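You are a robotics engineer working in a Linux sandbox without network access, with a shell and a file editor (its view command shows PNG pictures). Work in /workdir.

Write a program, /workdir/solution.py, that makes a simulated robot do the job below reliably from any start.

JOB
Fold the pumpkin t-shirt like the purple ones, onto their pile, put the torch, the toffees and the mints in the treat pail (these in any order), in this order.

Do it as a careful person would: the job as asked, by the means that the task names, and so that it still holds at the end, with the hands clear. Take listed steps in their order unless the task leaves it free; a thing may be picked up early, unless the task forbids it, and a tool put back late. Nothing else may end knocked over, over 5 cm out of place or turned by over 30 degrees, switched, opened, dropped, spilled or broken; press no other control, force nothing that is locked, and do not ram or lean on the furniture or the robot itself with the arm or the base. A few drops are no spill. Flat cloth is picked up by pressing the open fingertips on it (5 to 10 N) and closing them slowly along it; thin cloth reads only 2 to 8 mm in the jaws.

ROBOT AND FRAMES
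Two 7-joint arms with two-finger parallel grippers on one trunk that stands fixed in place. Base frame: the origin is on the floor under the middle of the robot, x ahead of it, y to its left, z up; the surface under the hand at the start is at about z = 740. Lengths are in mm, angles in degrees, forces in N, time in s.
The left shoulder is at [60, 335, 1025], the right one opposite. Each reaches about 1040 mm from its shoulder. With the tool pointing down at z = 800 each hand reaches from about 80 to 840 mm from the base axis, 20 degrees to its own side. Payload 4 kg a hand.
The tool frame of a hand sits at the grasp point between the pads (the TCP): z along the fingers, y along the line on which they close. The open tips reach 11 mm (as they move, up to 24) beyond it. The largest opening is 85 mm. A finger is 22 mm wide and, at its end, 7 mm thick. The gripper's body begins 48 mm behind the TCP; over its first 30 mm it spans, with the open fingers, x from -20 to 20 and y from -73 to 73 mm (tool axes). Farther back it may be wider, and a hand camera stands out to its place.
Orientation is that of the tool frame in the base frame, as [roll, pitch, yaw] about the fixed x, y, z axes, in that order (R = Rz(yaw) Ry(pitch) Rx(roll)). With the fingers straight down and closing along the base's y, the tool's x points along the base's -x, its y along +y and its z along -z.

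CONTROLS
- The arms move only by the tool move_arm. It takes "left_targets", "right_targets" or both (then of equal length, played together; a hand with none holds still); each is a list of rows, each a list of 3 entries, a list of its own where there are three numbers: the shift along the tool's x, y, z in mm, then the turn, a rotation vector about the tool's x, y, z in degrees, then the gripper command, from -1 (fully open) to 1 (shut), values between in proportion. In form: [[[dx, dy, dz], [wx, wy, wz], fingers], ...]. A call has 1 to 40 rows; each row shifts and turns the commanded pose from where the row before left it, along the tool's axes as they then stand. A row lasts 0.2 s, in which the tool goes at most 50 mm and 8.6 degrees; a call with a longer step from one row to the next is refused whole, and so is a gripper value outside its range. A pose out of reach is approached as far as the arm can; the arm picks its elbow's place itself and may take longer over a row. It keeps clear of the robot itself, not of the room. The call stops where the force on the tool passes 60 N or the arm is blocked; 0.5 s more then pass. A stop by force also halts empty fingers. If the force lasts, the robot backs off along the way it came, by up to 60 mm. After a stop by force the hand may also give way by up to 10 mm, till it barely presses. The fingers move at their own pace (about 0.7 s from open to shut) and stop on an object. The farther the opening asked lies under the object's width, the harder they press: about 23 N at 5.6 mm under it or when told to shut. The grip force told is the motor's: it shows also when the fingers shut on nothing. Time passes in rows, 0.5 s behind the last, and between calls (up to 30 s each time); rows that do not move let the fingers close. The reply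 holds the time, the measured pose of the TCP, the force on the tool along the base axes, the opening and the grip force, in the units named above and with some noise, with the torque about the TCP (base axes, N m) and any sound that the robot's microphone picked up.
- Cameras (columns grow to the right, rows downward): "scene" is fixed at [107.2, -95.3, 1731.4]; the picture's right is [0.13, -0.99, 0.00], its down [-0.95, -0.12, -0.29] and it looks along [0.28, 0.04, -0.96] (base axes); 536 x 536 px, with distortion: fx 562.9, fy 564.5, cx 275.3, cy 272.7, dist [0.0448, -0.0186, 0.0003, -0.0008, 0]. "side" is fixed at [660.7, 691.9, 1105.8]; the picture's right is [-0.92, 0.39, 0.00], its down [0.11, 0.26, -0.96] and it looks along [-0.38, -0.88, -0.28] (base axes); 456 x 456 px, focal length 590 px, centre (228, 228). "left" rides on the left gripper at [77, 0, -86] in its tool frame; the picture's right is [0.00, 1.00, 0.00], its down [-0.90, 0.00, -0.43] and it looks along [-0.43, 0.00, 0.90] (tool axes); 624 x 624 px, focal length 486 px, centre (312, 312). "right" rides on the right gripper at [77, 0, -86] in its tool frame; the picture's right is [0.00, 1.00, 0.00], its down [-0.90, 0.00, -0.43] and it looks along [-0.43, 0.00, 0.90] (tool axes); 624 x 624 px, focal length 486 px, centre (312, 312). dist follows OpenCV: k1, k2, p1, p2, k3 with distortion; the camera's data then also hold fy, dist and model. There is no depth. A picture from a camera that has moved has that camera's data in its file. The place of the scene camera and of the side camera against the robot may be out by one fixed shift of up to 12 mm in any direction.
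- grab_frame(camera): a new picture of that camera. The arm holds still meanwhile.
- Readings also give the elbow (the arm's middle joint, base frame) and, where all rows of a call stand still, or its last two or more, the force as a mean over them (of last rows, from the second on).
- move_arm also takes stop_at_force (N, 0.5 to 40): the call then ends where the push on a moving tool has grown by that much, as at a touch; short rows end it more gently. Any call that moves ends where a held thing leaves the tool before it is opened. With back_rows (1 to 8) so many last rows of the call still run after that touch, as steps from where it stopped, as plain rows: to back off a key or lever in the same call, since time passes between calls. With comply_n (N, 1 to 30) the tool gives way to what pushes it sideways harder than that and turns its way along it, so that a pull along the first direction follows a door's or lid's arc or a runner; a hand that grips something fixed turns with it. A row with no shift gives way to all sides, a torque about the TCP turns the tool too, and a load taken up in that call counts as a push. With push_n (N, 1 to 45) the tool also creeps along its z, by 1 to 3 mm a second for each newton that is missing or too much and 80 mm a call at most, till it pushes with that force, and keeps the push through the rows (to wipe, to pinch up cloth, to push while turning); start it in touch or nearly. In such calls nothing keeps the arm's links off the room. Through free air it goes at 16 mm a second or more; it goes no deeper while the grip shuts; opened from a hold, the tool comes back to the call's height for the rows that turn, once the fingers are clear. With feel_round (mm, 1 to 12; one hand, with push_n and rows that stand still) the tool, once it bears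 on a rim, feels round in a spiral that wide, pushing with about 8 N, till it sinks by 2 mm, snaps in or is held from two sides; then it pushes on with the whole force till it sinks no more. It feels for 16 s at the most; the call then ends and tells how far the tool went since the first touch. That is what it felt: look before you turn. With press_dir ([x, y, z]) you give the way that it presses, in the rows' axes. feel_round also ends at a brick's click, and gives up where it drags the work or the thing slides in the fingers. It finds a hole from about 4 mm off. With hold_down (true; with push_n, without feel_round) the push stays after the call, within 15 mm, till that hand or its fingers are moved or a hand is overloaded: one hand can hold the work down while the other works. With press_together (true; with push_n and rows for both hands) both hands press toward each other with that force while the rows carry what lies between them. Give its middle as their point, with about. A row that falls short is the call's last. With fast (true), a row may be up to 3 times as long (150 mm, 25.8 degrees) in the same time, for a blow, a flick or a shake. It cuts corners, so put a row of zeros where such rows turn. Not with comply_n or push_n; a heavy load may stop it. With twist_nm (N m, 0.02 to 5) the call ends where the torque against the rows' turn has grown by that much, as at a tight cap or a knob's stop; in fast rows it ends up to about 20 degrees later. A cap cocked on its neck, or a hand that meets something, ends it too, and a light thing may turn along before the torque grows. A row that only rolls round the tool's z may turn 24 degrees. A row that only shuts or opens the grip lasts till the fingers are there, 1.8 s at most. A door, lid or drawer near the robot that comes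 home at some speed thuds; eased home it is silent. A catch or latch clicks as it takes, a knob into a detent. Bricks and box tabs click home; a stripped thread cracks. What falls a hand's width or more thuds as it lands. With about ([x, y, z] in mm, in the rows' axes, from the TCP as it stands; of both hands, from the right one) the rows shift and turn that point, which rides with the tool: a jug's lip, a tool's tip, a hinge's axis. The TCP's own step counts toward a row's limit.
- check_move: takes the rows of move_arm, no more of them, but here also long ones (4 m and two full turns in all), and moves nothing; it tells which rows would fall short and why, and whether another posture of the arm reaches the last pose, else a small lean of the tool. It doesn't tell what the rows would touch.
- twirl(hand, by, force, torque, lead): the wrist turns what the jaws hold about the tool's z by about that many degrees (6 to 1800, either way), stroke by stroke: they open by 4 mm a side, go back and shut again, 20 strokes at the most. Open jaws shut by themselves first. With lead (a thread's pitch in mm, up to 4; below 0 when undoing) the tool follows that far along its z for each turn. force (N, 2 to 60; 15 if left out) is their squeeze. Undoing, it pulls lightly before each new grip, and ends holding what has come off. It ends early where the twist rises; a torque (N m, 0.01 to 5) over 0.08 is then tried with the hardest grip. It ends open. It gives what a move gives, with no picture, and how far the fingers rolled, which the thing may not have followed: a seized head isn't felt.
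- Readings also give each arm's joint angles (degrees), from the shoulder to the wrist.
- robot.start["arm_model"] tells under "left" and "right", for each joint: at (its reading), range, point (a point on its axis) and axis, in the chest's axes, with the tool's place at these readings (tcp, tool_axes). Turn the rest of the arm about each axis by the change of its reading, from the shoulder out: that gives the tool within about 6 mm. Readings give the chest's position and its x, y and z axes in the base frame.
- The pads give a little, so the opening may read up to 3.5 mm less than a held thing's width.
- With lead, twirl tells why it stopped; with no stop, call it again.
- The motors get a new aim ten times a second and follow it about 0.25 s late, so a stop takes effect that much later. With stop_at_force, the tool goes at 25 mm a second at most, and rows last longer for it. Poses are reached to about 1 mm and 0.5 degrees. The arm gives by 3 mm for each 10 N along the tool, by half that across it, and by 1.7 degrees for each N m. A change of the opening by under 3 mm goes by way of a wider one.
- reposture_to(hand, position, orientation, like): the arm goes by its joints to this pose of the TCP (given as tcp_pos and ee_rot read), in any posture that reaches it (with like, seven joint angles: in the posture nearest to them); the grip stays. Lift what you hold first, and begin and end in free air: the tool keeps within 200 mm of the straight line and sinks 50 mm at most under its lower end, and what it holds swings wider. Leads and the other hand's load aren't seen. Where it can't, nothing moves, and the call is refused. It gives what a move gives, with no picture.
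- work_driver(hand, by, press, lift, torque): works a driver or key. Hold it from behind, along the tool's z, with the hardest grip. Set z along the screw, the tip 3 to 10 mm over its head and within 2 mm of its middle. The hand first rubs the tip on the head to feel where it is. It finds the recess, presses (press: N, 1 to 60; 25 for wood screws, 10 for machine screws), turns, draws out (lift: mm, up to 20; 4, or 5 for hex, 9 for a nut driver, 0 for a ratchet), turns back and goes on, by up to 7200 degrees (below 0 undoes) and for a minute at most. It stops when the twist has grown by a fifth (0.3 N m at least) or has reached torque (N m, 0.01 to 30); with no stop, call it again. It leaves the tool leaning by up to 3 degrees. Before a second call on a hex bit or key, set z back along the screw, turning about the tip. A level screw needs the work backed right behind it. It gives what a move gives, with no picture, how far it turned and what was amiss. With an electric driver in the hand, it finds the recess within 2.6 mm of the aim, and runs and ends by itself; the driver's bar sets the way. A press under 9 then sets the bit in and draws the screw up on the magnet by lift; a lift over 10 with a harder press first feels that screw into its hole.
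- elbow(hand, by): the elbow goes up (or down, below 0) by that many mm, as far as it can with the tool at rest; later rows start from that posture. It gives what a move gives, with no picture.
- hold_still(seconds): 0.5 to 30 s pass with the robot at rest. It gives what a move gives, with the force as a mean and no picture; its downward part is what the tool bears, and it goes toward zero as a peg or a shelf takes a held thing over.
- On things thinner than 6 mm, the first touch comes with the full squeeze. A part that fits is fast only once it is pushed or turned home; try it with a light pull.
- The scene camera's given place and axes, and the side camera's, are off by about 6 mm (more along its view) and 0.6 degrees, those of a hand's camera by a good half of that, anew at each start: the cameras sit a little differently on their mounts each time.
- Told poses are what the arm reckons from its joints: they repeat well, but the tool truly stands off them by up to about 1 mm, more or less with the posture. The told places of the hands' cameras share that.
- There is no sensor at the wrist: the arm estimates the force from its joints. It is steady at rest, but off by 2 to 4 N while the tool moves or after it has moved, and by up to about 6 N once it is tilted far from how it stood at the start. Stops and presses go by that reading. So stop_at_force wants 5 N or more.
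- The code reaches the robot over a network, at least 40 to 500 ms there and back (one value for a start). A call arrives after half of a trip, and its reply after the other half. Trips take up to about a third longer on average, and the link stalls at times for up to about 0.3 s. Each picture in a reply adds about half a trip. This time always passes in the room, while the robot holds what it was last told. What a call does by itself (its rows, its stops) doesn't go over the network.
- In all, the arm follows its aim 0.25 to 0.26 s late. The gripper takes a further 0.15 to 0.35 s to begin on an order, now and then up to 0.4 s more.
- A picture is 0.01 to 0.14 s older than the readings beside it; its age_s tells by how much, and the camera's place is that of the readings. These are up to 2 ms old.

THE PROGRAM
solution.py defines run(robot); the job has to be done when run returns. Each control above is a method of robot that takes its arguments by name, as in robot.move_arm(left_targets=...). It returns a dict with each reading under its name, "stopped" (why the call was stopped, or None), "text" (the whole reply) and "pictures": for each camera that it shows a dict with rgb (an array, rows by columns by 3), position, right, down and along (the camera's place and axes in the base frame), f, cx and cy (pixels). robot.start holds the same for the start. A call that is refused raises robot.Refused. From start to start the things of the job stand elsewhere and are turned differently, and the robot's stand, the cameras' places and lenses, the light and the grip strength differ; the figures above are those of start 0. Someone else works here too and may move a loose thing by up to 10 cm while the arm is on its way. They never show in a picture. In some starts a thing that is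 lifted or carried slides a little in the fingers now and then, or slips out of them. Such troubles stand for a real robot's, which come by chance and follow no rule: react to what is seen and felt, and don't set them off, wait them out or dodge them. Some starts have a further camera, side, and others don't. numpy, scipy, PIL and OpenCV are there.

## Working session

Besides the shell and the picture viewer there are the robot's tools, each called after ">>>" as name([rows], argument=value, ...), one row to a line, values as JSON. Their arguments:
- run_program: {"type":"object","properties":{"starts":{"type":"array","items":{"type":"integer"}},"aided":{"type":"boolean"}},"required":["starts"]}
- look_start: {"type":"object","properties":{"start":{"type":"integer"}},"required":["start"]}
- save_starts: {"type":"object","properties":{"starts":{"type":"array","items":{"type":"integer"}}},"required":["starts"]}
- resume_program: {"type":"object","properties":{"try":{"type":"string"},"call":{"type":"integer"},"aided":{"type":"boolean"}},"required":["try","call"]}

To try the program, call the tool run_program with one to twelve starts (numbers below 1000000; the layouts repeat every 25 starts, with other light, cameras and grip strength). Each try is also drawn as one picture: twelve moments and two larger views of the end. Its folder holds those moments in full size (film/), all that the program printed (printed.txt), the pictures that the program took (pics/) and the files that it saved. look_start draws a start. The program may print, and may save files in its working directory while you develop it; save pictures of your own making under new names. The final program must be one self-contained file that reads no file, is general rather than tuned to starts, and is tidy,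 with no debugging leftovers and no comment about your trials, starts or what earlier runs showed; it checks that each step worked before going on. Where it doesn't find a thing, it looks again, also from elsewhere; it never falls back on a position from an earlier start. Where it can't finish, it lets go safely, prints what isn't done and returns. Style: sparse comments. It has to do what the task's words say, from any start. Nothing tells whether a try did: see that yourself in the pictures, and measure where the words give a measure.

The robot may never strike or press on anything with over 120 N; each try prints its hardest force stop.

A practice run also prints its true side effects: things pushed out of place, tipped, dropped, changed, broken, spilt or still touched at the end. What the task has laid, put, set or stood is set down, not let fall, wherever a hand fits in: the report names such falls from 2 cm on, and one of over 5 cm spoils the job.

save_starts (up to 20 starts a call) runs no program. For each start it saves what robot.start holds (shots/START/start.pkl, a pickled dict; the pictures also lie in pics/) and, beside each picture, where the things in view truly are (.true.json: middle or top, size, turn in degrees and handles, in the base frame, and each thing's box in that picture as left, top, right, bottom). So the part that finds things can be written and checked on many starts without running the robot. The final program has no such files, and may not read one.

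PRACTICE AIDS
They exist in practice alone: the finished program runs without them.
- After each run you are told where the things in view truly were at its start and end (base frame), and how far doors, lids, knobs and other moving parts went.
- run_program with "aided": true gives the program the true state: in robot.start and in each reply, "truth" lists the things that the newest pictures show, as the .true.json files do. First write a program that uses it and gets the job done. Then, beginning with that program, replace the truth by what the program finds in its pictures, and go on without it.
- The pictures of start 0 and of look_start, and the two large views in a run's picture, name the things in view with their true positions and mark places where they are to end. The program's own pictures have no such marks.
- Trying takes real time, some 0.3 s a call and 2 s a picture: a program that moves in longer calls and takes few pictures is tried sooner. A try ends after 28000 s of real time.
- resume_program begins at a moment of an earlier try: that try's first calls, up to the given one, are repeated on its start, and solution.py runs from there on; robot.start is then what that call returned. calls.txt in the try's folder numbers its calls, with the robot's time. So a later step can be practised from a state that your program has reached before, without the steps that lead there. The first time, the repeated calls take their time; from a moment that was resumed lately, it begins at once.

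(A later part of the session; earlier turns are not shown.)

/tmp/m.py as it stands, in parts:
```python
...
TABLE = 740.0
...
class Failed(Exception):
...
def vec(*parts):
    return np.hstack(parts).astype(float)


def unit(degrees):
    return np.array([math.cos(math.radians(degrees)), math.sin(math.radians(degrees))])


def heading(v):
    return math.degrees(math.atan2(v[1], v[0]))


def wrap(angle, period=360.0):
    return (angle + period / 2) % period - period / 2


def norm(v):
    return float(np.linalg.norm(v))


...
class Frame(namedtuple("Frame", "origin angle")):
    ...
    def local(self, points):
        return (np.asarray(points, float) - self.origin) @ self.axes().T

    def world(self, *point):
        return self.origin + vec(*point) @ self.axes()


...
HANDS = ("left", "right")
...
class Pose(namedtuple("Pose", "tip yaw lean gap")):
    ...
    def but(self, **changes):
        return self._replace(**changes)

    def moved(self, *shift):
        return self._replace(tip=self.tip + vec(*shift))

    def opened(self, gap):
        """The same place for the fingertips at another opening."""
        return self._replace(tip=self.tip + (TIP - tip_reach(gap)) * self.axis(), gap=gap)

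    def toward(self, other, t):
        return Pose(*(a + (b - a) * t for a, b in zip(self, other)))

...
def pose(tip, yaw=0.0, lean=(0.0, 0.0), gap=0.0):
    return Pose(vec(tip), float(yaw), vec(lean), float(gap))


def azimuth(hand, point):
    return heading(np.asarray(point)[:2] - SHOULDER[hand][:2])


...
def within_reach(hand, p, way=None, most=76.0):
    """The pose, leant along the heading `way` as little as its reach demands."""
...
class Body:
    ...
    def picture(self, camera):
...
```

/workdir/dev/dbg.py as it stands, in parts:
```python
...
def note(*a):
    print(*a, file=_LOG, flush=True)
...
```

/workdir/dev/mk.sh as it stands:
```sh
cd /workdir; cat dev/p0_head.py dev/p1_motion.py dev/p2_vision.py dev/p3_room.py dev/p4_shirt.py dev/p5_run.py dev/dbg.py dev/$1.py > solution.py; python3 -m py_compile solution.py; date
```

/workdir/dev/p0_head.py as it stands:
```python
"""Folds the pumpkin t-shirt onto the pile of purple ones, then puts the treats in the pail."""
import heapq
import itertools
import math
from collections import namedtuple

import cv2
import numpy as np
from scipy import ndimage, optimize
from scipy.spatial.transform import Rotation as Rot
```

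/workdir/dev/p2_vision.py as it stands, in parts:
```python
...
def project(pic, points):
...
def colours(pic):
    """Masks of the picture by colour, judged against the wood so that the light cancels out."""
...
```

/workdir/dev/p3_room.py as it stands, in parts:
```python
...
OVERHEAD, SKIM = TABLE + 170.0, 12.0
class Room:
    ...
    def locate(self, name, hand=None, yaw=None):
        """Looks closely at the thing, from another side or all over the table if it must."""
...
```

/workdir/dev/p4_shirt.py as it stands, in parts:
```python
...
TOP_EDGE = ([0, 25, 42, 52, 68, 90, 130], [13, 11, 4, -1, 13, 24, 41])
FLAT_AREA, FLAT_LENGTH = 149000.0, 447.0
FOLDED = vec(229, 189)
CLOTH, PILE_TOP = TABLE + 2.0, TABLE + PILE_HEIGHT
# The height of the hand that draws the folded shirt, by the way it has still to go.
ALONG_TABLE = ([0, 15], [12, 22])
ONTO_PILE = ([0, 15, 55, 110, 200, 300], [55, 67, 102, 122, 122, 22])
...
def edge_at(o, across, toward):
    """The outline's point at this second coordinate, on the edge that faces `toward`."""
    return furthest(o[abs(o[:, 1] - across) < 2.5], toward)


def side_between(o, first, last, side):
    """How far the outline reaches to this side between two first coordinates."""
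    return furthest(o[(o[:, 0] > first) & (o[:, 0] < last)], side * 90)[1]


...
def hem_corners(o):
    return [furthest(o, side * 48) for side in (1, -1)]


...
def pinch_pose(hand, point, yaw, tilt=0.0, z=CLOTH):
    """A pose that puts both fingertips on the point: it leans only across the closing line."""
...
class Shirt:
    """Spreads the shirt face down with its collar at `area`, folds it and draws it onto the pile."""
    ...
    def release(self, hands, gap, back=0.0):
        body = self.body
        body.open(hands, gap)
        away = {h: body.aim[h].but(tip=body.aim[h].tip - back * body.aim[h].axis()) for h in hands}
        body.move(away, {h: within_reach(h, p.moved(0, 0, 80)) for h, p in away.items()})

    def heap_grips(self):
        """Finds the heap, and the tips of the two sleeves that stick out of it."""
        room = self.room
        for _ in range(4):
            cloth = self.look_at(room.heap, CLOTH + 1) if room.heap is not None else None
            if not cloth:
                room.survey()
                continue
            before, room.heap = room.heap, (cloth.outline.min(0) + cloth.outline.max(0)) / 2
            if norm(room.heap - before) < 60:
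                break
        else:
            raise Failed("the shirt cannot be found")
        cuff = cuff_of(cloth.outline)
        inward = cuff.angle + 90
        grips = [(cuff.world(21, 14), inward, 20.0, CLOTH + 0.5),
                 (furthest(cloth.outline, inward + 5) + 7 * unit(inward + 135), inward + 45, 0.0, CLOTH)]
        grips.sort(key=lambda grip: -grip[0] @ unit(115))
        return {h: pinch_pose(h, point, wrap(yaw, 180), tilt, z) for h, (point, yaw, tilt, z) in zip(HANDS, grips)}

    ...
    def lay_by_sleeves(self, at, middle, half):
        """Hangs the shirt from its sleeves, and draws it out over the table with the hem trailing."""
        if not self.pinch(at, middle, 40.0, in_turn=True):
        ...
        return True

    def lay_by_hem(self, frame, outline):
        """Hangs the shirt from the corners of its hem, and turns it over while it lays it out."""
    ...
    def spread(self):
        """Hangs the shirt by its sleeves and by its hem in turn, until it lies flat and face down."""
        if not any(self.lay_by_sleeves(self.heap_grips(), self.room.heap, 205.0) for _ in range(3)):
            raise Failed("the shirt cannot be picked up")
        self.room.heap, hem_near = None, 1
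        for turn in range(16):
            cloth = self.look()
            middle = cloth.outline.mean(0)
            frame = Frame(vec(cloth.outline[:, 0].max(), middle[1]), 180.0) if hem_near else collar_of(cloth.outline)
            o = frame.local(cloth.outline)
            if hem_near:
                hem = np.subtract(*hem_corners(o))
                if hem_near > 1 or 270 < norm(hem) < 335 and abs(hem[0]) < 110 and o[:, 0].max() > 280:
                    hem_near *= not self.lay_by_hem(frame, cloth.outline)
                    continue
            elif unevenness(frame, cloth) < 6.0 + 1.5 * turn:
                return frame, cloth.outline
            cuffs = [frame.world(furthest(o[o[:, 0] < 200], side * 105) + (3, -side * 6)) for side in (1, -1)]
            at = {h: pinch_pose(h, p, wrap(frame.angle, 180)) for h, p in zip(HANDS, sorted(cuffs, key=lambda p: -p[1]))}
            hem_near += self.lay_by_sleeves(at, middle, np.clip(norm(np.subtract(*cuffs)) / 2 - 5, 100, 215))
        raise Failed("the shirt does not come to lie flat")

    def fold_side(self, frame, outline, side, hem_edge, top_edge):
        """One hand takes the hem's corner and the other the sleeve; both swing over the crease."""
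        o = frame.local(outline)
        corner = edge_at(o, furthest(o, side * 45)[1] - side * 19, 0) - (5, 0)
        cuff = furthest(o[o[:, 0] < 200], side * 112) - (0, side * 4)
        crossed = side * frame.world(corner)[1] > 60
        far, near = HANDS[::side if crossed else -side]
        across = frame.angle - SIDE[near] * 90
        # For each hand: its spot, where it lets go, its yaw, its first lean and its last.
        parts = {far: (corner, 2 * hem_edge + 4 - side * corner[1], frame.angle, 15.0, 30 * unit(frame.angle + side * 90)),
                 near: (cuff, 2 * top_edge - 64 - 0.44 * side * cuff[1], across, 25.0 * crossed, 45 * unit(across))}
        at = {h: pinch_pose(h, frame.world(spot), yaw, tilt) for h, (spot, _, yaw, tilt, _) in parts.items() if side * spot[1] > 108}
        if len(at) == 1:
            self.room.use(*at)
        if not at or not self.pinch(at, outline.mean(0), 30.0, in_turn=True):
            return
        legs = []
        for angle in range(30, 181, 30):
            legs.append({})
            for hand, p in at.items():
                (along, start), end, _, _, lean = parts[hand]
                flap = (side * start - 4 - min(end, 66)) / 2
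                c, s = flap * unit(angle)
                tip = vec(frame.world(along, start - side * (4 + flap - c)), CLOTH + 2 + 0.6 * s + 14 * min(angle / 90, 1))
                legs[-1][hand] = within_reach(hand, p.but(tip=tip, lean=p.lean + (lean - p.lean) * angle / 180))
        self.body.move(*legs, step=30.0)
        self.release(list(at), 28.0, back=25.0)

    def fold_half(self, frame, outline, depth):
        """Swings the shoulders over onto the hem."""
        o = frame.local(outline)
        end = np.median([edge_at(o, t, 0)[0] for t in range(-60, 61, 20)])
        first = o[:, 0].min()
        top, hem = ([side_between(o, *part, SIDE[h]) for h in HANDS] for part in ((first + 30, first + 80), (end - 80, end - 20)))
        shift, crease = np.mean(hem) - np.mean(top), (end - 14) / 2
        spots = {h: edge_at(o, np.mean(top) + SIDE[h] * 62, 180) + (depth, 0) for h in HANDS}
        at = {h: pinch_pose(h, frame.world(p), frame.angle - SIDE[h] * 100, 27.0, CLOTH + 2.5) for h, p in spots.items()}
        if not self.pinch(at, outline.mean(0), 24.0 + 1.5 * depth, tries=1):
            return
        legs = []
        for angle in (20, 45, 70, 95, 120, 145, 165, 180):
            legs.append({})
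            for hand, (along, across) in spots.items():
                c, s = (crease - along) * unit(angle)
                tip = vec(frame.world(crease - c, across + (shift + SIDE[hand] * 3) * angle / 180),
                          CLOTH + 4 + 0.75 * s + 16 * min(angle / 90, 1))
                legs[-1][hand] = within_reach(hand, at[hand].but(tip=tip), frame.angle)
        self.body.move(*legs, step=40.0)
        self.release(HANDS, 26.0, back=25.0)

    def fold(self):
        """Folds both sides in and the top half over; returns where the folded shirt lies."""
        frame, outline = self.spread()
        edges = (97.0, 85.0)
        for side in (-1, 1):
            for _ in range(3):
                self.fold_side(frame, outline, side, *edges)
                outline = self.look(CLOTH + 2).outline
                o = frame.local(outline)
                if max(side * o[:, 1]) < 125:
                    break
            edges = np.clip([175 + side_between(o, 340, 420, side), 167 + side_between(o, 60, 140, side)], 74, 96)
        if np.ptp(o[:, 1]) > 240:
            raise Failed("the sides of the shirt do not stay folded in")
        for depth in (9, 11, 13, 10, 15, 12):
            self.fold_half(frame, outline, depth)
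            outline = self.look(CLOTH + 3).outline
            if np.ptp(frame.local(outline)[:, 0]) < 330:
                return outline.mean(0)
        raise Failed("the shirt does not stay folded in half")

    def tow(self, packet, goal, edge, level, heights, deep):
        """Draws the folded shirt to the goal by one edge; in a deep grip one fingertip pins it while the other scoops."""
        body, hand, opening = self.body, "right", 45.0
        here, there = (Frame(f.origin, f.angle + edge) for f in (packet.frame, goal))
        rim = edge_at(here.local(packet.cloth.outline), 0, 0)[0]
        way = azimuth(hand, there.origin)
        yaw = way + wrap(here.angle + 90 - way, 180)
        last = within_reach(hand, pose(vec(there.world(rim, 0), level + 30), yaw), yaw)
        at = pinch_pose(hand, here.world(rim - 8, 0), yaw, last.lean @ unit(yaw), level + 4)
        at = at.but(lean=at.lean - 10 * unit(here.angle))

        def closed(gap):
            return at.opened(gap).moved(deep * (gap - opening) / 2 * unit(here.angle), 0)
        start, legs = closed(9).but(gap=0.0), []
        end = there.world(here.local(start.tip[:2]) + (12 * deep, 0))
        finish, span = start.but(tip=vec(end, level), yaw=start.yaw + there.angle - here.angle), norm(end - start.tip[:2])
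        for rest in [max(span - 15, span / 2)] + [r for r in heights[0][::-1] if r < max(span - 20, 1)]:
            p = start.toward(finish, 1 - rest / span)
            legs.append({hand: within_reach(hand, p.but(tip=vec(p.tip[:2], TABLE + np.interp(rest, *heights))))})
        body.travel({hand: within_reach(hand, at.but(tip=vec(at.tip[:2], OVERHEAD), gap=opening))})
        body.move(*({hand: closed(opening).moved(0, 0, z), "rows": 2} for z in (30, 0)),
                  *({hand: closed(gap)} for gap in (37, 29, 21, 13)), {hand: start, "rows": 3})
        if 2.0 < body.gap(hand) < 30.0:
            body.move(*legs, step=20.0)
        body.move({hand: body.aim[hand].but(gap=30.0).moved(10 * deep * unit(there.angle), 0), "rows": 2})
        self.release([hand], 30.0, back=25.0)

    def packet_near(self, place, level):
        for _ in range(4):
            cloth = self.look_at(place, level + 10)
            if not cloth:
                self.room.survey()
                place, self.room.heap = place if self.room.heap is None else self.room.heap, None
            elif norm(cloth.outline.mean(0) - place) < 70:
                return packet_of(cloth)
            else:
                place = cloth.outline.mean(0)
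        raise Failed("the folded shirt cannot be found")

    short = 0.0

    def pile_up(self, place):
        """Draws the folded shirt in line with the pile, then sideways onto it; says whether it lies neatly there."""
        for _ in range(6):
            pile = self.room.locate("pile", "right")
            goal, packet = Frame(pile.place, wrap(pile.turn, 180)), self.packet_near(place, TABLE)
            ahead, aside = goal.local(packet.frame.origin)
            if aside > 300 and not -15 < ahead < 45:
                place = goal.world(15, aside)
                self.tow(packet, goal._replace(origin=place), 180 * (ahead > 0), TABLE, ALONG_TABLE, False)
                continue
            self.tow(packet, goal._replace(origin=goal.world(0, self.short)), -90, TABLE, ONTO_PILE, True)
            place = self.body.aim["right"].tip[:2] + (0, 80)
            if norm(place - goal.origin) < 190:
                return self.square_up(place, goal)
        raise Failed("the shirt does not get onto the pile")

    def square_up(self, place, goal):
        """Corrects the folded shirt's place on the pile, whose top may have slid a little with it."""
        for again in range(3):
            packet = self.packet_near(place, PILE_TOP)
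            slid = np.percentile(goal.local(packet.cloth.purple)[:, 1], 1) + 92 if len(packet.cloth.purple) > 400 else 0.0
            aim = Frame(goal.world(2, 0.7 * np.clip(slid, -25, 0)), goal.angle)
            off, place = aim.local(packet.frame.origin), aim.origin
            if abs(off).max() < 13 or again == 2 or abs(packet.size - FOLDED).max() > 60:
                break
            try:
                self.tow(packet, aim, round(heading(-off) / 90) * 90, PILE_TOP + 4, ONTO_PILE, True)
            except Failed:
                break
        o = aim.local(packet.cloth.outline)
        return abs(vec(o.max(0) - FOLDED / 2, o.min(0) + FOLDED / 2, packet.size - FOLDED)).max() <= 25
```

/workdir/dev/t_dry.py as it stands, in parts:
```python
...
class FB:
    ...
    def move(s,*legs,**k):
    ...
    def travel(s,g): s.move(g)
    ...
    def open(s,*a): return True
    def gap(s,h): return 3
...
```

View /workdir/viz/m2.png

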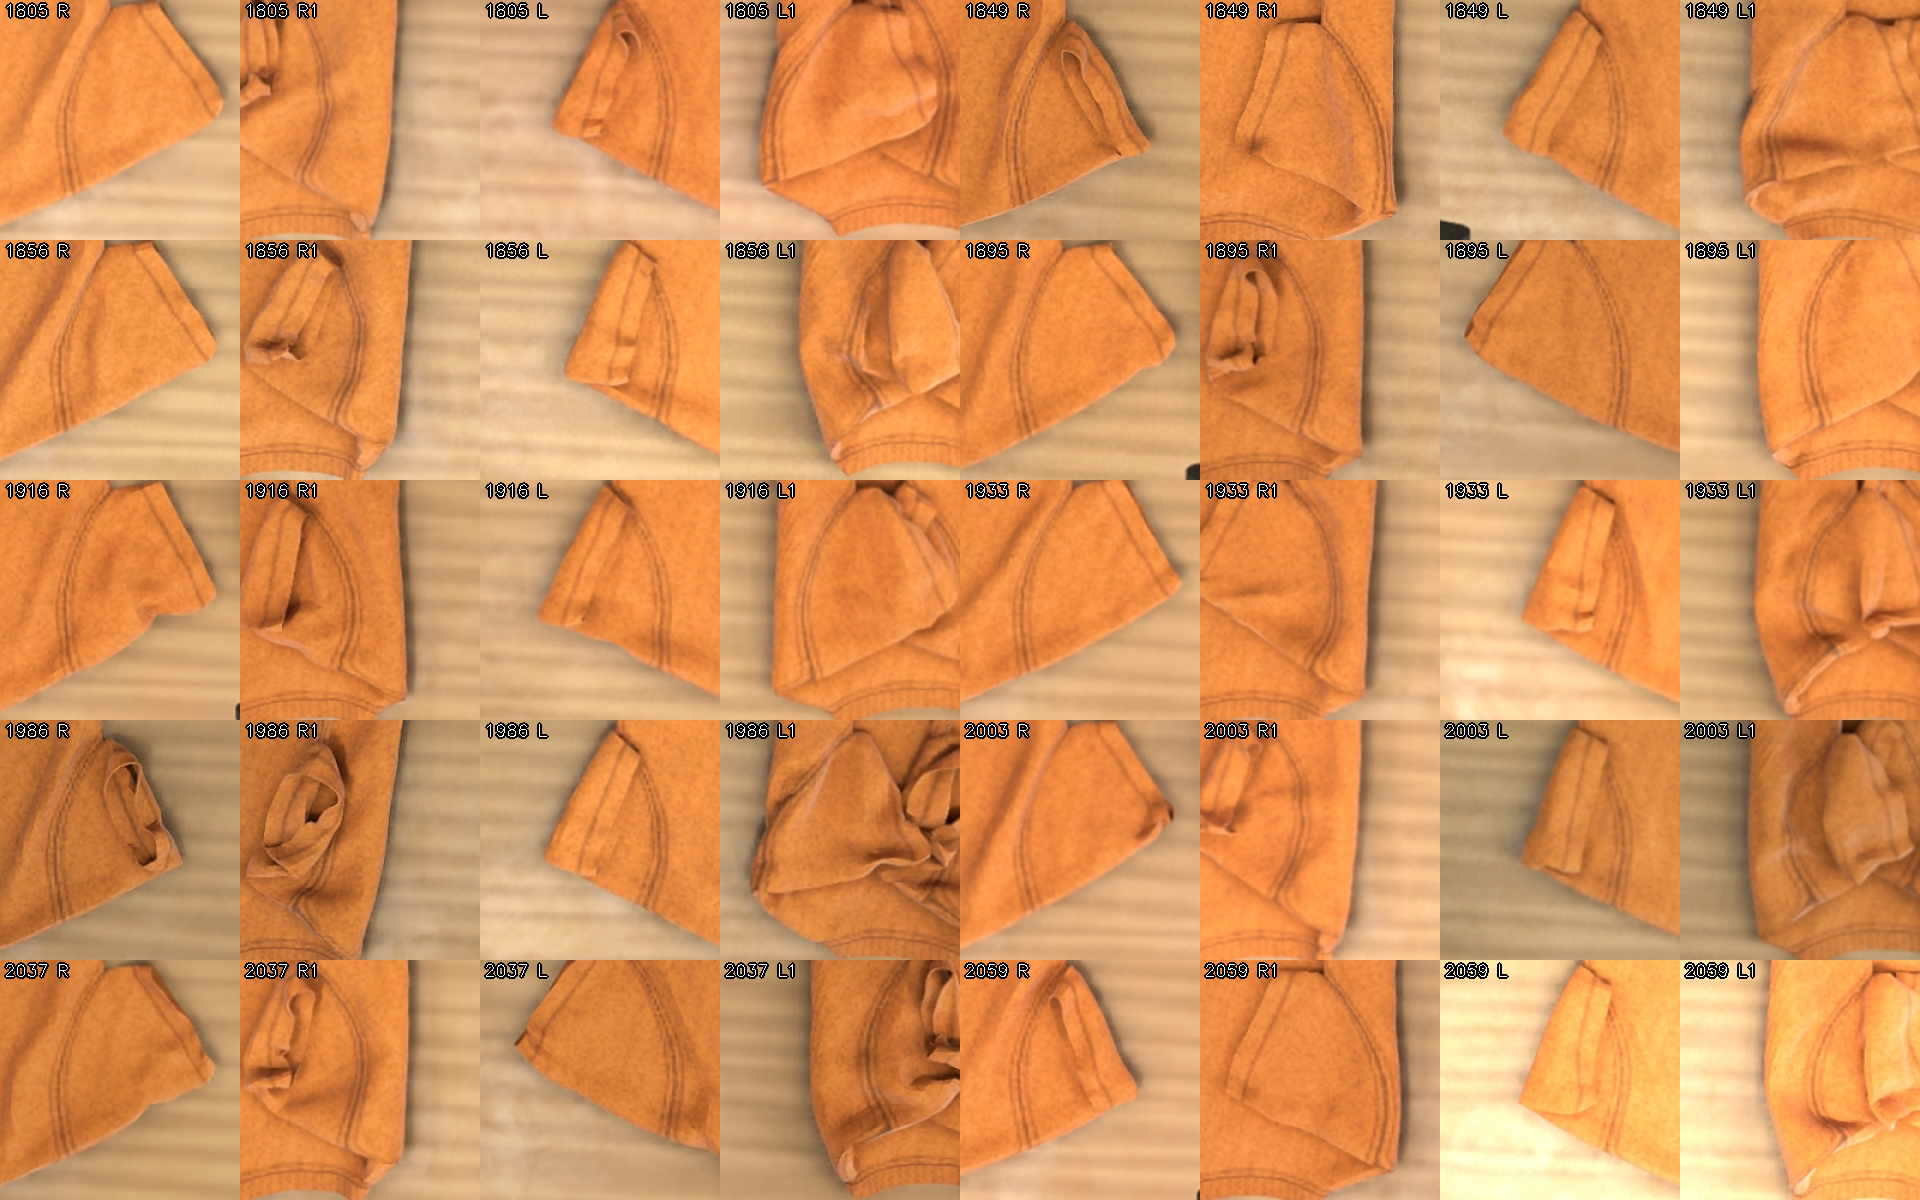

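```bash
cd /workdir; cat dev/p2_vision.py; cat dev/t_dry.py
```

```text
# ---------------------------------------------------------------- pictures

def project(pic, points):
    d = np.asarray(points, float) - pic["position"]
    depth = np.maximum(d @ pic["along"], 1e-3)
    x, y = d @ pic["right"] / depth, d @ pic["down"] / depth
    if pic.get("dist") is not None:
        k1, k2, _, _, k3 = pic["dist"]
        r2 = np.minimum(x * x + y * y, 1.0)
        gain = 1 + r2 * (k1 + r2 * (k2 + r2 * k3))
        x, y = x * gain, y * gain
    return np.stack([pic["f"] * x + pic["cx"], pic.get("fy", pic["f"]) * y + pic["cy"]], -1)


def on_level(pic, pixels, z):
    """Where the rays through these pixels meet the level z."""
    pixels = np.asarray(pixels, float).reshape(-1, 1, 2)
    lens = np.array([[pic["f"], 0, pic["cx"]], [0, pic.get("fy", pic["f"]), pic["cy"]], [0, 0, 1]], float)
    dist = pic.get("dist")
    flat = cv2.undistortPoints(pixels, lens, None if dist is None else np.asarray(dist, float))[:, 0]
    rays = flat[:, :1] * pic["right"] + flat[:, 1:] * pic["down"] + pic["along"]
    return (pic["position"] + rays * ((z - pic["position"][2]) / np.minimum(rays[:, 2:], -1e-3)))[:, :2]


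# An open fingertip in its hand's camera: its edges in pixels from its inner corner, and that corner in mm.
FINGER_EDGES = np.array([((-28, -0.5), (-5, -0.5)), ((1.5, 8), (9.5, 50)), ((6, 78), (-6, 108))])
FINGER_CORNER = np.array([42.6, 19.4, 116.5])


def fingertips(pic):
    """A list with the pixels of the two fingertips' corners, empty unless both are plain to see."""
    rgb = cv2.GaussianBlur(np.sqrt(pic["rgb"].astype(np.float32)), (0, 0), 1.0)
    found = []
    for side in (-1, 1):
        edges = FINGER_EDGES * [-side, 1]
        points = np.vstack([np.linspace(a, b, 10) for a, b in edges])
        across = np.repeat([unit(heading(b - a) + 90) for a, b in edges], 10, axis=0)
        usual = vec(pic["cx"], pic["cy"]) + FINGER_CORNER[:2] * [side, 1] * pic["f"] / FINGER_CORNER[2]
        corners = usual + np.mgrid[-36:36:0.5, -36:36:0.5].reshape(2, -1).T
        inner, outer = (cv2.remap(rgb, (corners[:, None] + points + k * across).astype(np.float32), None, cv2.INTER_LINEAR)
                        for k in (1.5, -1.5))
        contrast = np.sqrt(np.linalg.norm(inner - outer, axis=-1)).mean(1)
        if contrast.max() < 1.5:
            return []
        found.append(corners[contrast.argmax()])
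    return [found] if abs(found[0][1] - found[1][1]) < 7 else []


def remounted(pic, tips):
    """Corrects a hand camera's place by where it sees its own fingertips."""
    c, s = unit(heading(tips[1] - tips[0]))
    right, down = c * pic["right"] - s * pic["down"], s * pic["right"] + c * pic["down"]
    u, v = tips.mean(0) - (pic["cx"], pic["cy"])
    seen = (u * right + v * down + pic["f"] * pic["along"]) * 2 * FINGER_CORNER[0] / norm(tips[1] - tips[0])
    usual = FINGER_CORNER[1] * pic["down"] + FINGER_CORNER[2] * pic["along"]
    return {**pic, "right": right, "down": down, "position": pic["position"] + usual - seen}


def morph(mask, operation, size):
    return cv2.morphologyEx(mask.astype(np.uint8), operation, np.ones((size, size), np.uint8)) > 0


def colours(pic):
    """Masks of the picture by colour, judged against the wood so that the light cancels out."""
    if "masks" not in pic:
        rgb = cv2.GaussianBlur(pic["rgb"].astype(np.float32), (0, 0), 0.8)
        red, green, blue = np.moveaxis(np.log(rgb + 4), -1, 0)
        a, b, lit = red - green, green - blue, rgb.max(-1)
        woody = (a > 0.04) & (a < 0.37) & (b > 0.2) & (b < 0.55) & (lit > 70) & (lit < 250)
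        a0, b0, lit0 = (np.median(v[woody]) for v in (a, b, lit)) if woody.mean() > 0.01 else (0.22, 0.36, 190)
        a, b = a - a0, b - b0
        masks = {
            "wood": (a > -0.24) & (a < 0.1) & (abs(b) < 0.2) & (lit > 50),
            "shirt": (a - 0.1 * b > 0.11) & (b > -0.18) & (b > a - 0.4) & (b < a + 0.4) & (lit > 45)
            | (rgb[..., 0] > 245) & (a > -0.08) & (b > 0.16) & (b < 0.48),
            "print": (lit < 0.68 * lit0) & (a < 0.15) & (b < -0.05) & (b > -0.5),
            "pile": (b < -0.55) & (a > -0.12) & (lit > 35),
            "pail": (a < -0.3) & (b > 0.1) & (lit > 20),
            "torch": (b > 0.5) & (a > -0.24) & (a < 0.15) & (lit > 60),
            "toffees": (a < -0.28) & (b < -0.56) & (lit > 40),
            "mints": (a > 0.17) & (b < a - 0.44) & (b > -0.5) & (b < 0.25) & (lit > 50),
        }
        masks = {name: morph(m, cv2.MORPH_OPEN, 2 if name in ("mints", "toffees") else 3) for name, m in masks.items()}
        glare, _ = ndimage.label((b < -0.2) & (lit > 0.85 * lit0))
        small = np.bincount(glare.ravel()) < 12000
        for name in ("mints", "toffees"):
            touching = np.bincount(glare[morph(masks[name], cv2.MORPH_DILATE, 3)], minlength=len(small)) > 5
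            masks[name] |= (small & touching)[glare]
        pic["masks"] = masks
    return pic["masks"]


def blobs(mask, least=30):
    """The connected patches of a mask, largest first."""
    count, labels, stats, _ = cv2.connectedComponentsWithStats(mask.astype(np.uint8))
    order = sorted(range(1, count), key=lambda i: -stats[i, cv2.CC_STAT_AREA])
    return [labels == i for i in order[:3] if stats[i, cv2.CC_STAT_AREA] >= least]


def contour(mask):
    found, _ = cv2.findContours(mask.astype(np.uint8), cv2.RETR_EXTERNAL, cv2.CHAIN_APPROX_NONE)
    return max(found, key=cv2.contourArea)[:, 0].astype(float)


def from_above(pics, name, centre, z, half=340):
    """A mask laid out on the level z at 1 mm a cell; of two pictures, each gives its own side."""
    x, y = np.meshgrid(centre[0] + np.arange(-half, half), centre[1] + np.arange(-half, half))
    grid = np.stack([x, y, np.full_like(x, z)], -1)
    layers = [cv2.remap(colours(pic)[name].astype(np.float32), project(pic, grid).astype(np.float32), None,
                        cv2.INTER_LINEAR) > 0.5 for pic in pics]
    return np.where(y > centre[1], layers[0], layers[-1])


Cloth = namedtuple("Cloth", "outline area printed purple")


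def cloth_in(pics, centre, z, half=340):
    """The shirt's outline and area, how much of its print shows, and where the pile does."""
    orange, dark, purple = (from_above(pics, name, centre, z, half) for name in ("shirt", "print", "pile"))
    patches = blobs(morph(orange, cv2.MORPH_CLOSE, 5), 4000)
    if not patches:
        return None
    shirt = ndimage.binary_fill_holes(patches[0] | (dark & morph(patches[0], cv2.MORPH_CLOSE, 45)))
    shirt = blobs(morph(shirt, cv2.MORPH_OPEN, 3))[0]
    printed, corner = (dark & morph(shirt, cv2.MORPH_ERODE, 9)).sum(), centre[:2] - half
    return Cloth(contour(shirt) + corner, shirt.sum(), printed, np.argwhere(purple.T) + corner)


def rings(*parts):
    return np.array([vec(r * unit(a), z) for r, z in parts for a in range(0, 360, 10)])


def rolled(points, radius):
    """A round shape laid on its side, with its axis along x."""
    return points[:, ::-1] + (-points[:, 2].max() / 2, 0, radius)


def brick(*size):
    return np.array(list(itertools.product((-0.5, 0.5), (-0.5, 0.5), (0, 1)))) * size


# A grip: the width between the pads, the fingertips' height, the hand's yaw on the thing (None: any), its place along it.
Grip = namedtuple("Grip", "width z yaw along", defaults=(None, 0.0))
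Shape = namedtuple("Shape", "points grips turns", defaults=((), (0,)))
PAIL_FLOOR, PAIL_RIM, PAIL_RADIUS, PILE_HEIGHT = 4.0, 100.0, 75.0, 42.0
TIN, TORCH, HALF_TURN = rings((24, 0), (24, 30)), rings((20, 0), (20, 22), (14.5, 85)), (0, 45, 90, 135)
SHAPES = {
    "toffees": [Shape(TIN, [Grip(48, 9)]), Shape(rolled(TIN, 24), [Grip(30, 18, 90)], HALF_TURN)],
    "mints": [Shape(brick(55, 36, 24), [Grip(36, 7, 0), Grip(55, 7, 90)], HALF_TURN),
              Shape(brick(55, 24, 36), [Grip(24, 12, 0), Grip(55, 12, 90)], HALF_TURN),
              Shape(brick(36, 24, 55), [Grip(24, 30, 0), Grip(36, 30, 90)], HALF_TURN)],
    "torch": [Shape(TORCH, [Grip(29, 64)]), Shape(rolled(TORCH, 20), [Grip(40, 8, 0, -33)], range(0, 360, 60))],
    "pail": [Shape(rings((65, 0), (PAIL_RADIUS, PAIL_RIM)))],
    "pile": [Shape(brick(222, 184, 38))],
}
WAYS = np.array([unit(a) for a in range(0, 360, 15)])


class Thing(namedtuple("Thing", "place turn shape trust")):
    """trust: 0 for a glimpse, 1 from a fixed camera, 2 from a hand's."""

    @property
    def radius(self):
        return np.linalg.norm(self.shape.points[:, :2], axis=1).max()

    @property
    def height(self):
        return self.shape.points[:, 2].max()


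def find(pic, name):
    """Fits the thing's shapes to those parts of its silhouette that stand free."""
    masks = colours(pic)
    ground = np.pad(np.any([m for key, m in masks.items() if key != "print"], 0), 8)
    for patch in blobs(morph(masks[name], cv2.MORPH_CLOSE, 9)):
        edge = contour(patch)
        usual = SHAPES[name][0]
        middle = on_level(pic, edge.mean(0), TABLE + usual.points[:, 2].mean())[0]
        scale = norm(pic["position"] - vec(middle, TABLE)) / pic["f"]
        share = patch.sum() * scale ** 2 / np.prod(np.ptp(usual.points[:, :2], axis=0))
        if not (0.2 < share < 6 and 150 < middle[0] < 1200):
            continue
        extent = edge @ WAYS.T
        u, v = np.round(edge[extent.argmax(0)] + 6 * WAYS).astype(int).T + 8
        free = ground[v, u]
        if free.sum() < 10:
            return Thing(middle, 0.0, usual, 0)

        def misfit(q, shape):
            points = Rot.from_euler("z", q[2], degrees=True).apply(shape.points) + vec(q[:2], TABLE)
            gaps = (project(pic, points) @ WAYS.T).max(0) - extent.max(0) - q[3]
            return vec(gaps[free], q[3] - 1.0)

        shapes = SHAPES[name] if pic["hand"] and free.sum() >= 18 and scale < 0.9 else [usual]
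        fits = [(optimize.least_squares(misfit, vec(middle, turn, 1), loss="soft_l1", args=(shape,), max_nfev=25), shape)
                for shape in shapes for turn in shape.turns]
        best, shape = min(fits, key=lambda f: f[0].cost * (1 if f[1] is usual else 2.5))
        sound = np.percentile(abs(best.fun), 80) * scale < (9.0 if name == "pile" else 3.5)
        return Thing(best.x[:2] if sound else middle, best.x[2], shape, sound * (1 + pic["hand"]))
    return None


def rim_in(pic, guess):
    """The middle of the pail from the part of its rim that a camera right over it sees."""
    masks = colours(pic)
    green = morph(masks["pail"], cv2.MORPH_CLOSE, 7)
    v, u = np.nonzero(green & ~morph(green, cv2.MORPH_ERODE, 3) & morph(masks["wood"], cv2.MORPH_DILATE, 11))
    if len(u) < 200:
        return None
    edge = on_level(pic, np.c_[u, v], TABLE + PAIL_RIM - 1)
    fit = optimize.least_squares(lambda c: np.linalg.norm(edge - c, axis=1) - PAIL_RADIUS, guess, loss="cauchy", f_scale=2.0)
    on_rim = edge[abs(fit.fun) < 2.5] - fit.x
    return fit.x if len(on_rim) > 0.5 * len(edge) and norm(on_rim.mean(0)) < 0.93 * PAIL_RADIUS else None

import sys,os,time; os.chdir('/tmp')
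exec(''.join(open(f'/workdir/dev/{n}.py').read() for n in ('p0_head','p1_motion','p2_vision','p3_room','p4_shirt')))
np.set_printoptions(suppress=True, linewidth=200, precision=0)
class FB:
    def __init__(s): s.aim={h:pose((500,SIDE[h]*300,1000)) for h in HANDS}; s.log=[]
    def move(s,*legs,**k):
        for l in legs:
            for h in HANDS:
                if h in l: s.aim[h]=l[h]; s.log.append((h,l[h]))
        return True
    def travel(s,g): s.move(g)
    def rise(s,*a): pass
    def open(s,*a): return True
    def gap(s,h): return 3
def poly(pts):
    pts=np.array(pts,float); return np.vstack([np.linspace(a,b,int(norm(b-a))+1) for a,b in zip(pts,np.roll(pts,-1,0))])
half=[(13,0),(11,25),(4,42),(-1,52),(13,68),(24,90),(41,130),(100,240),(185,200),(160,163),(445,158)]
mir=lambda h:[(s,-t) for s,t in h[::-1]]
sh_=[(13,0),(-1,52),(25,92),(445,92)]
flat,one,strip=poly(half+mir(half)),poly(half+mir(sh_)),poly(sh_+mir(sh_))
up=poly([(390,-200),(390,200),(300,200),(300,150),(40,150),(40,-150),(300,-150),(300,-200)])
pk=poly([(-110,-95),(110,-95),(110,95),(-110,95)])
for (x,y),pile in (((325,0),(555,-585)),((327,150),(555,-235)),((427,-155),(655,-835)),((427,0),(655,-535)),((325,-105),(455,-735)),((427,-75),(655,-735)),((325,0),(455,-835))):
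    b=FB(); r=Room(b); sh=Shirt(r,(x,y)); r.heap=vec(500,y)
    at=vec(x+25,y); looks=[up+(x,y),flat+at,up+(x,y),flat+at,one+at,strip+at,pk+at+(335,0)]; areas=[110000,120000,110000,148000,1,1,1]
    sh.look=lambda z=0:Cloth(looks.pop(0),areas.pop(0),0,[])
    sh.heap_grips=lambda:{h:pinch_pose(h,(500,y+SIDE[h]*60),0) for h in HANDS}
    seq=[pk+at+(335,0),pk+(pile[0]+15,y),pk+pile+(0,25),pk+pile+(-20,0),pk+pile]
    sh.look_at=lambda p,z:(look_pose("right", p, 430, above=5),Cloth(seq.pop(0),1,1,[]))[1]
    r.locate=lambda *a:namedtuple('T','place turn')(vec(pile),0.0)
    try:
        p=sh.fold(); n=len(b.log); sh.pile_up(p); print(x,y,pile,'ok',len(looks),len(seq),max(norm(p.lean) for h,p in b.log[:n]), b.log[-4][1])
        if len(sys.argv)>1:
            for h,p in b.log[n:]: print(h,p)
            break
    except Failed as e: print(x,y,pile,e,len(looks),len(seq))
```

```bash
cd /workdir; cp dev/p4_shirt.py dev/old_p4d.py; python3 - <<'E'
p='dev/p4_shirt.py'; s=open(p).read()
def rep(a,b):
    global s
    assert s.count(a)==1,(s.count(a),a); s=s.replace(a,b)
rep('''FLAT_AREA, FLAT_LENGTH = 149000.0, 447.0
''','''FLAT_AREA, FLAT_LENGTH = 149000.0, 447.0
# The length of cloth from the shirt's middle to a pinch at the cuff, by the sleeve's reach: a short turn-up unrolls.
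SLEEVE = ([108, 190, 199, 207, 223, 232, 250], [108, 146, 150, 183, 194, 164, 172])
''')
rep('''        grips.sort(key=lambda grip: -grip[0] @ unit(115))
        return {h: pinch_pose(h, point, wrap(yaw, 180), tilt, z) for h, (point, yaw, tilt, z) in zip(HANDS, grips)}''',
'''        grips.sort(key=lambda grip: grip[0] @ unit(115))
        return {h: pinch_pose(h, point, wrap(yaw, 180), tilt, z) for h, (point, yaw, tilt, z) in zip(("right", "left"), grips)}''')
rep('''        self.room.heap, hem_near = None, 1
''','''        self.room.heap, sleeve_hangs = None, 1
''')
rep("180.0) if hem_near else","180.0) if sleeve_hangs else")
rep('''            if hem_near:
                hem = np.subtract(*hem_corners(o))
                if hem_near > 1 or 270 < norm(hem) < 335 and abs(hem[0]) < 110 and o[:, 0].max() > 280:
                    hem_near *= not self.lay_by_hem(frame, cloth.outline)
                    continue''','''            if sleeve_hangs:
                hem = np.subtract(*hem_corners(o))
                if sleeve_hangs > 1 or 270 < norm(hem) < 335 and abs(hem[0]) < 110 and o[:, 0].max() > 280:
                    if self.lay_by_hem(frame, cloth.outline):
                        sleeve_hangs = 0
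                    continue''')
rep('''            hem_near += self.lay_by_sleeves(at, middle, np.clip(norm(np.subtract(*cuffs)) / 2 - 5, 100, 215))
''','''            if self.lay_by_sleeves(at, middle, np.clip(norm(np.subtract(*cuffs)) / 2 - 5, 100, 215)):
                sleeve_hangs += 1
''')
rep("2 * top_edge - 64 - 0.44 * side * cuff[1], across","2 * top_edge - np.interp(max(side * o[:, 1]), *SLEEVE), across")
rep('''        shift, crease = np.mean(hem) - np.mean(top), (end - 14) / 2
''','''        shift, crease = np.mean(hem) - np.mean(top), (first + end) / 2 - 3
        shift += np.clip(hem[1] - top[1] + 4 - shift, 0, 10)
''')
rep('''"""Swings the shoulders over onto the hem."""''','''"""Swings the shoulders over onto the hem, and leaves the lower half a little proud on the right."""''')
rep("edges = (97.0, 85.0)","edges = (94.0, 82.0)")
rep("[175 + side_between(o, 340, 420, side), 167 + side_between(o, 60, 140, side)], 74, 96","[170 + side_between(o, 340, 420, side), 162 + side_between(o, 60, 140, side)], 72, 94")
rep("(9, 11, 13, 10, 15, 12)","(14, 16, 13, 18, 15, 12)")
i=s.index("    def tow("); j=s.index("    def packet_near")
s=s[:i]+'''    def leaves_nothing(self, held, edge):
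        """Lifts the gripped edge a little, and says whether the lower half has come up with it."""
        self.body.move({"right": within_reach("right", held.moved(-25 * unit(edge.angle), 45))}, step=20.0)
        pic = self.body.picture("right")
        below = [vec(edge.world(-depth, across), CLOTH + 2) for depth in (12, 17, 22, 27) for across in (-6, 0, 6)]
        u, v = np.clip(project(pic, below), 0, len(pic["rgb"]) - 1).astype(int).T
        return colours(pic)["shirt"][v, u].mean() < 0.4

    def tow(self, packet, goal, edge, level, heights, deep, check=False):
        """Draws the folded shirt to the goal by one edge; in a deep grip one fingertip pins it while the other scoops."""
        body, hand, opening = self.body, "right", 45.0
        here, there = (Frame(f.origin, f.angle + edge) for f in (packet.frame, goal))
        rim = edge_at(here.local(packet.cloth.outline), 0, 0)[0]
        way = azimuth(hand, there.origin)
        yaw = way + wrap(here.angle + 90 - way, 180)
        last = within_reach(hand, pose(vec(there.world(rim, 0), level + 30), yaw), yaw)
        at = pinch_pose(hand, here.world(rim - 8, 0), yaw, last.lean @ unit(yaw), level)
        at = at.moved(0, 0, 6 * unit(norm(at.lean))[1]).but(lean=at.lean - 10 * unit(here.angle))

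        def closed(gap):
            return at.opened(gap).moved(deep * (gap - opening) / 2 * unit(here.angle), 0.09 * gap - 2 if deep else 3)
        start, legs = closed(9).but(gap=0.0), []
        end = there.world(here.local(start.tip[:2]) + (12 * deep, 0))
        finish, span = start.but(tip=vec(end, level), yaw=start.yaw + there.angle - here.angle), norm(end - start.tip[:2])
        for rest in [max(span - 15, span / 2)] + [r for r in heights[0][::-1] if r < max(span - 20, 1)]:
            p = start.toward(finish, 1 - rest / span)
            legs.append({hand: within_reach(hand, p.but(tip=vec(p.tip[:2], TABLE + np.interp(rest, *heights))))})
        body.travel({hand: within_reach(hand, at.but(tip=vec(at.tip[:2], OVERHEAD), gap=opening))})
        body.move(*({hand: closed(opening).moved(0, 0, z), "rows": 2} for z in (30, 0)),
                  *({hand: closed(gap)} for gap in (37, 29, 21, 13)), {hand: start, "rows": 3})
        if 2.0 < body.gap(hand) < 30.0:
            if check and not self.leaves_nothing(start, here._replace(origin=here.world(rim, 0))):
                legs = [{hand: start.moved(-4 * unit(here.angle), 12)}]
            body.move(*legs, step=20.0)
        body.move({hand: body.aim[hand].but(gap=30.0).moved(10 * deep * unit(there.angle), 0), "rows": 2})
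        self.release([hand], 30.0, back=25.0)

'''+s[j:]
i=s.index("    short = 0.0")
s=s[:i]+'''    def pile_up(self, place):
        """Draws the folded shirt in line with the pile, then sideways onto it; says whether it lies neatly there."""
        for again in range(7):
            pile = self.room.locate("pile", "right")
            goal, packet = Frame(pile.place, wrap(pile.turn, 180)), self.packet_near(place, TABLE)
            line = goal._replace(angle=round(goal.angle, -1))
            ahead, aside = line.local(packet.frame.origin)
            if aside > 300 and not -25 < ahead < 45:
                place = line.world(10, aside)
                self.tow(packet, line._replace(origin=place), 180 * (ahead > 0), TABLE, ALONG_TABLE, deep=ahead < 0)
                continue
            self.tow(packet, goal, -90, TABLE, ONTO_PILE, deep=True, check=again < 4)
            place = self.body.aim["right"].tip[:2] + (0, 80)
            if norm(place - goal.origin) < 190:
                return self.square_up(place, goal)
        raise Failed("the shirt does not get onto the pile")

    def square_up(self, place, goal):
        """Corrects the folded shirt's place on the pile, whose top may have slid a little with it."""
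        for again in range(3):
            packet = self.packet_near(place, PILE_TOP)
            slid = np.percentile(goal.local(packet.cloth.purple)[:, 1], 1) + 92 if len(packet.cloth.purple) > 400 else 0.0
            aim = Frame(goal.world(2, 0.7 * np.clip(slid, -25, 0)), goal.angle)
            o, off, place = aim.local(packet.cloth.outline), aim.local(packet.frame.origin), aim.origin
            edges, size = abs(vec(o.max(0) - FOLDED / 2, o.min(0) + FOLDED / 2)).max(), abs(packet.size - FOLDED).max()
            if edges < 21 or abs(off).max() < 9 or size > 60 or again == 2:
                break
            try:
                self.tow(packet, aim, round(heading(-off) / 90) * 90, PILE_TOP + 7, ONTO_PILE, deep=True)
            except Failed:
                break
        return max(edges, size) <= 25
'''
open(p,'w').write(s)
E
cat > dev/e22.py <<'E'
_ln = Shirt.leaves_nothing
def _lln(self, held, edge):
    r = _ln(self, held, edge); note("SHIRT both", r, edge, self.body.gap("right")); return r
Shirt.leaves_nothing = _lln
E
cat dev/ecommon.py dev/e22.py > /tmp/e && mv /tmp/e dev/e22.py
sed -i 's/^    def gap(s,h): return 3/    def gap(s,h): return 3\nShirt.leaves_nothing=lambda s,held,edge:(within_reach("right", held.moved(-25 * unit(edge.angle), 45)),True)[1]/' dev/t_dry.py
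python3 dev/t_dry.py; sed -i 's/ | sed -E .s\/(\[0-9\]\\.\[0-9\])\[0-9\]+\/\\1\/g.//' dev/sl.sh; cat dev/sl.sh; sh dev/mk.sh e22
```

```text
325 0 (555, -585) ok 0 0 45.0 Pose(tip=array([ 653., -585.,  795.]), yaw=-89.99999999999999, lean=array([-10.,   0.]), gap=0.0)
327 150 (555, -235) ok 0 0 45.0 Pose(tip=array([ 653., -235.,  795.]), yaw=90.0, lean=array([-10.,   0.]), gap=0.0)
427 -155 (655, -835) ok 0 1 45.0 Pose(tip=array([ 657., -916.,  795.]), yaw=0.0, lean=array([45.,  5.]), gap=0.0)
427 0 (655, -535) ok 0 0 48.3199546049009 Pose(tip=array([ 753., -535.,  795.]), yaw=-90.00000000000001, lean=array([ -3., -35.]), gap=0.0)
325 -105 (455, -735) ok 0 0 45.0 Pose(tip=array([ 553., -735.,  795.]), yaw=-90.0, lean=array([-10.,   0.]), gap=0.0)
427 -75 (655, -735) ok 0 1 52.33428152781114 Pose(tip=array([ 657., -816.,  795.]), yaw=0.0, lean=array([21.,  7.]), gap=0.0)
325 0 (455, -835) ok 0 0 45.0 Pose(tip=array([ 553., -835.,  795.]), yaw=-90.0, lean=array([-6., -9.]), gap=0.0)
for d in /workdir/runs/$1*; do echo ${d##*/}; grep SHIRT $d/log.txt | grep -v -e goal -e unfurled | sed 's/np.float64//g; s/Frame(origin=array//; s/SHIRT //; s/, /,/g' | cut -c1-200; done
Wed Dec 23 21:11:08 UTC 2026
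```

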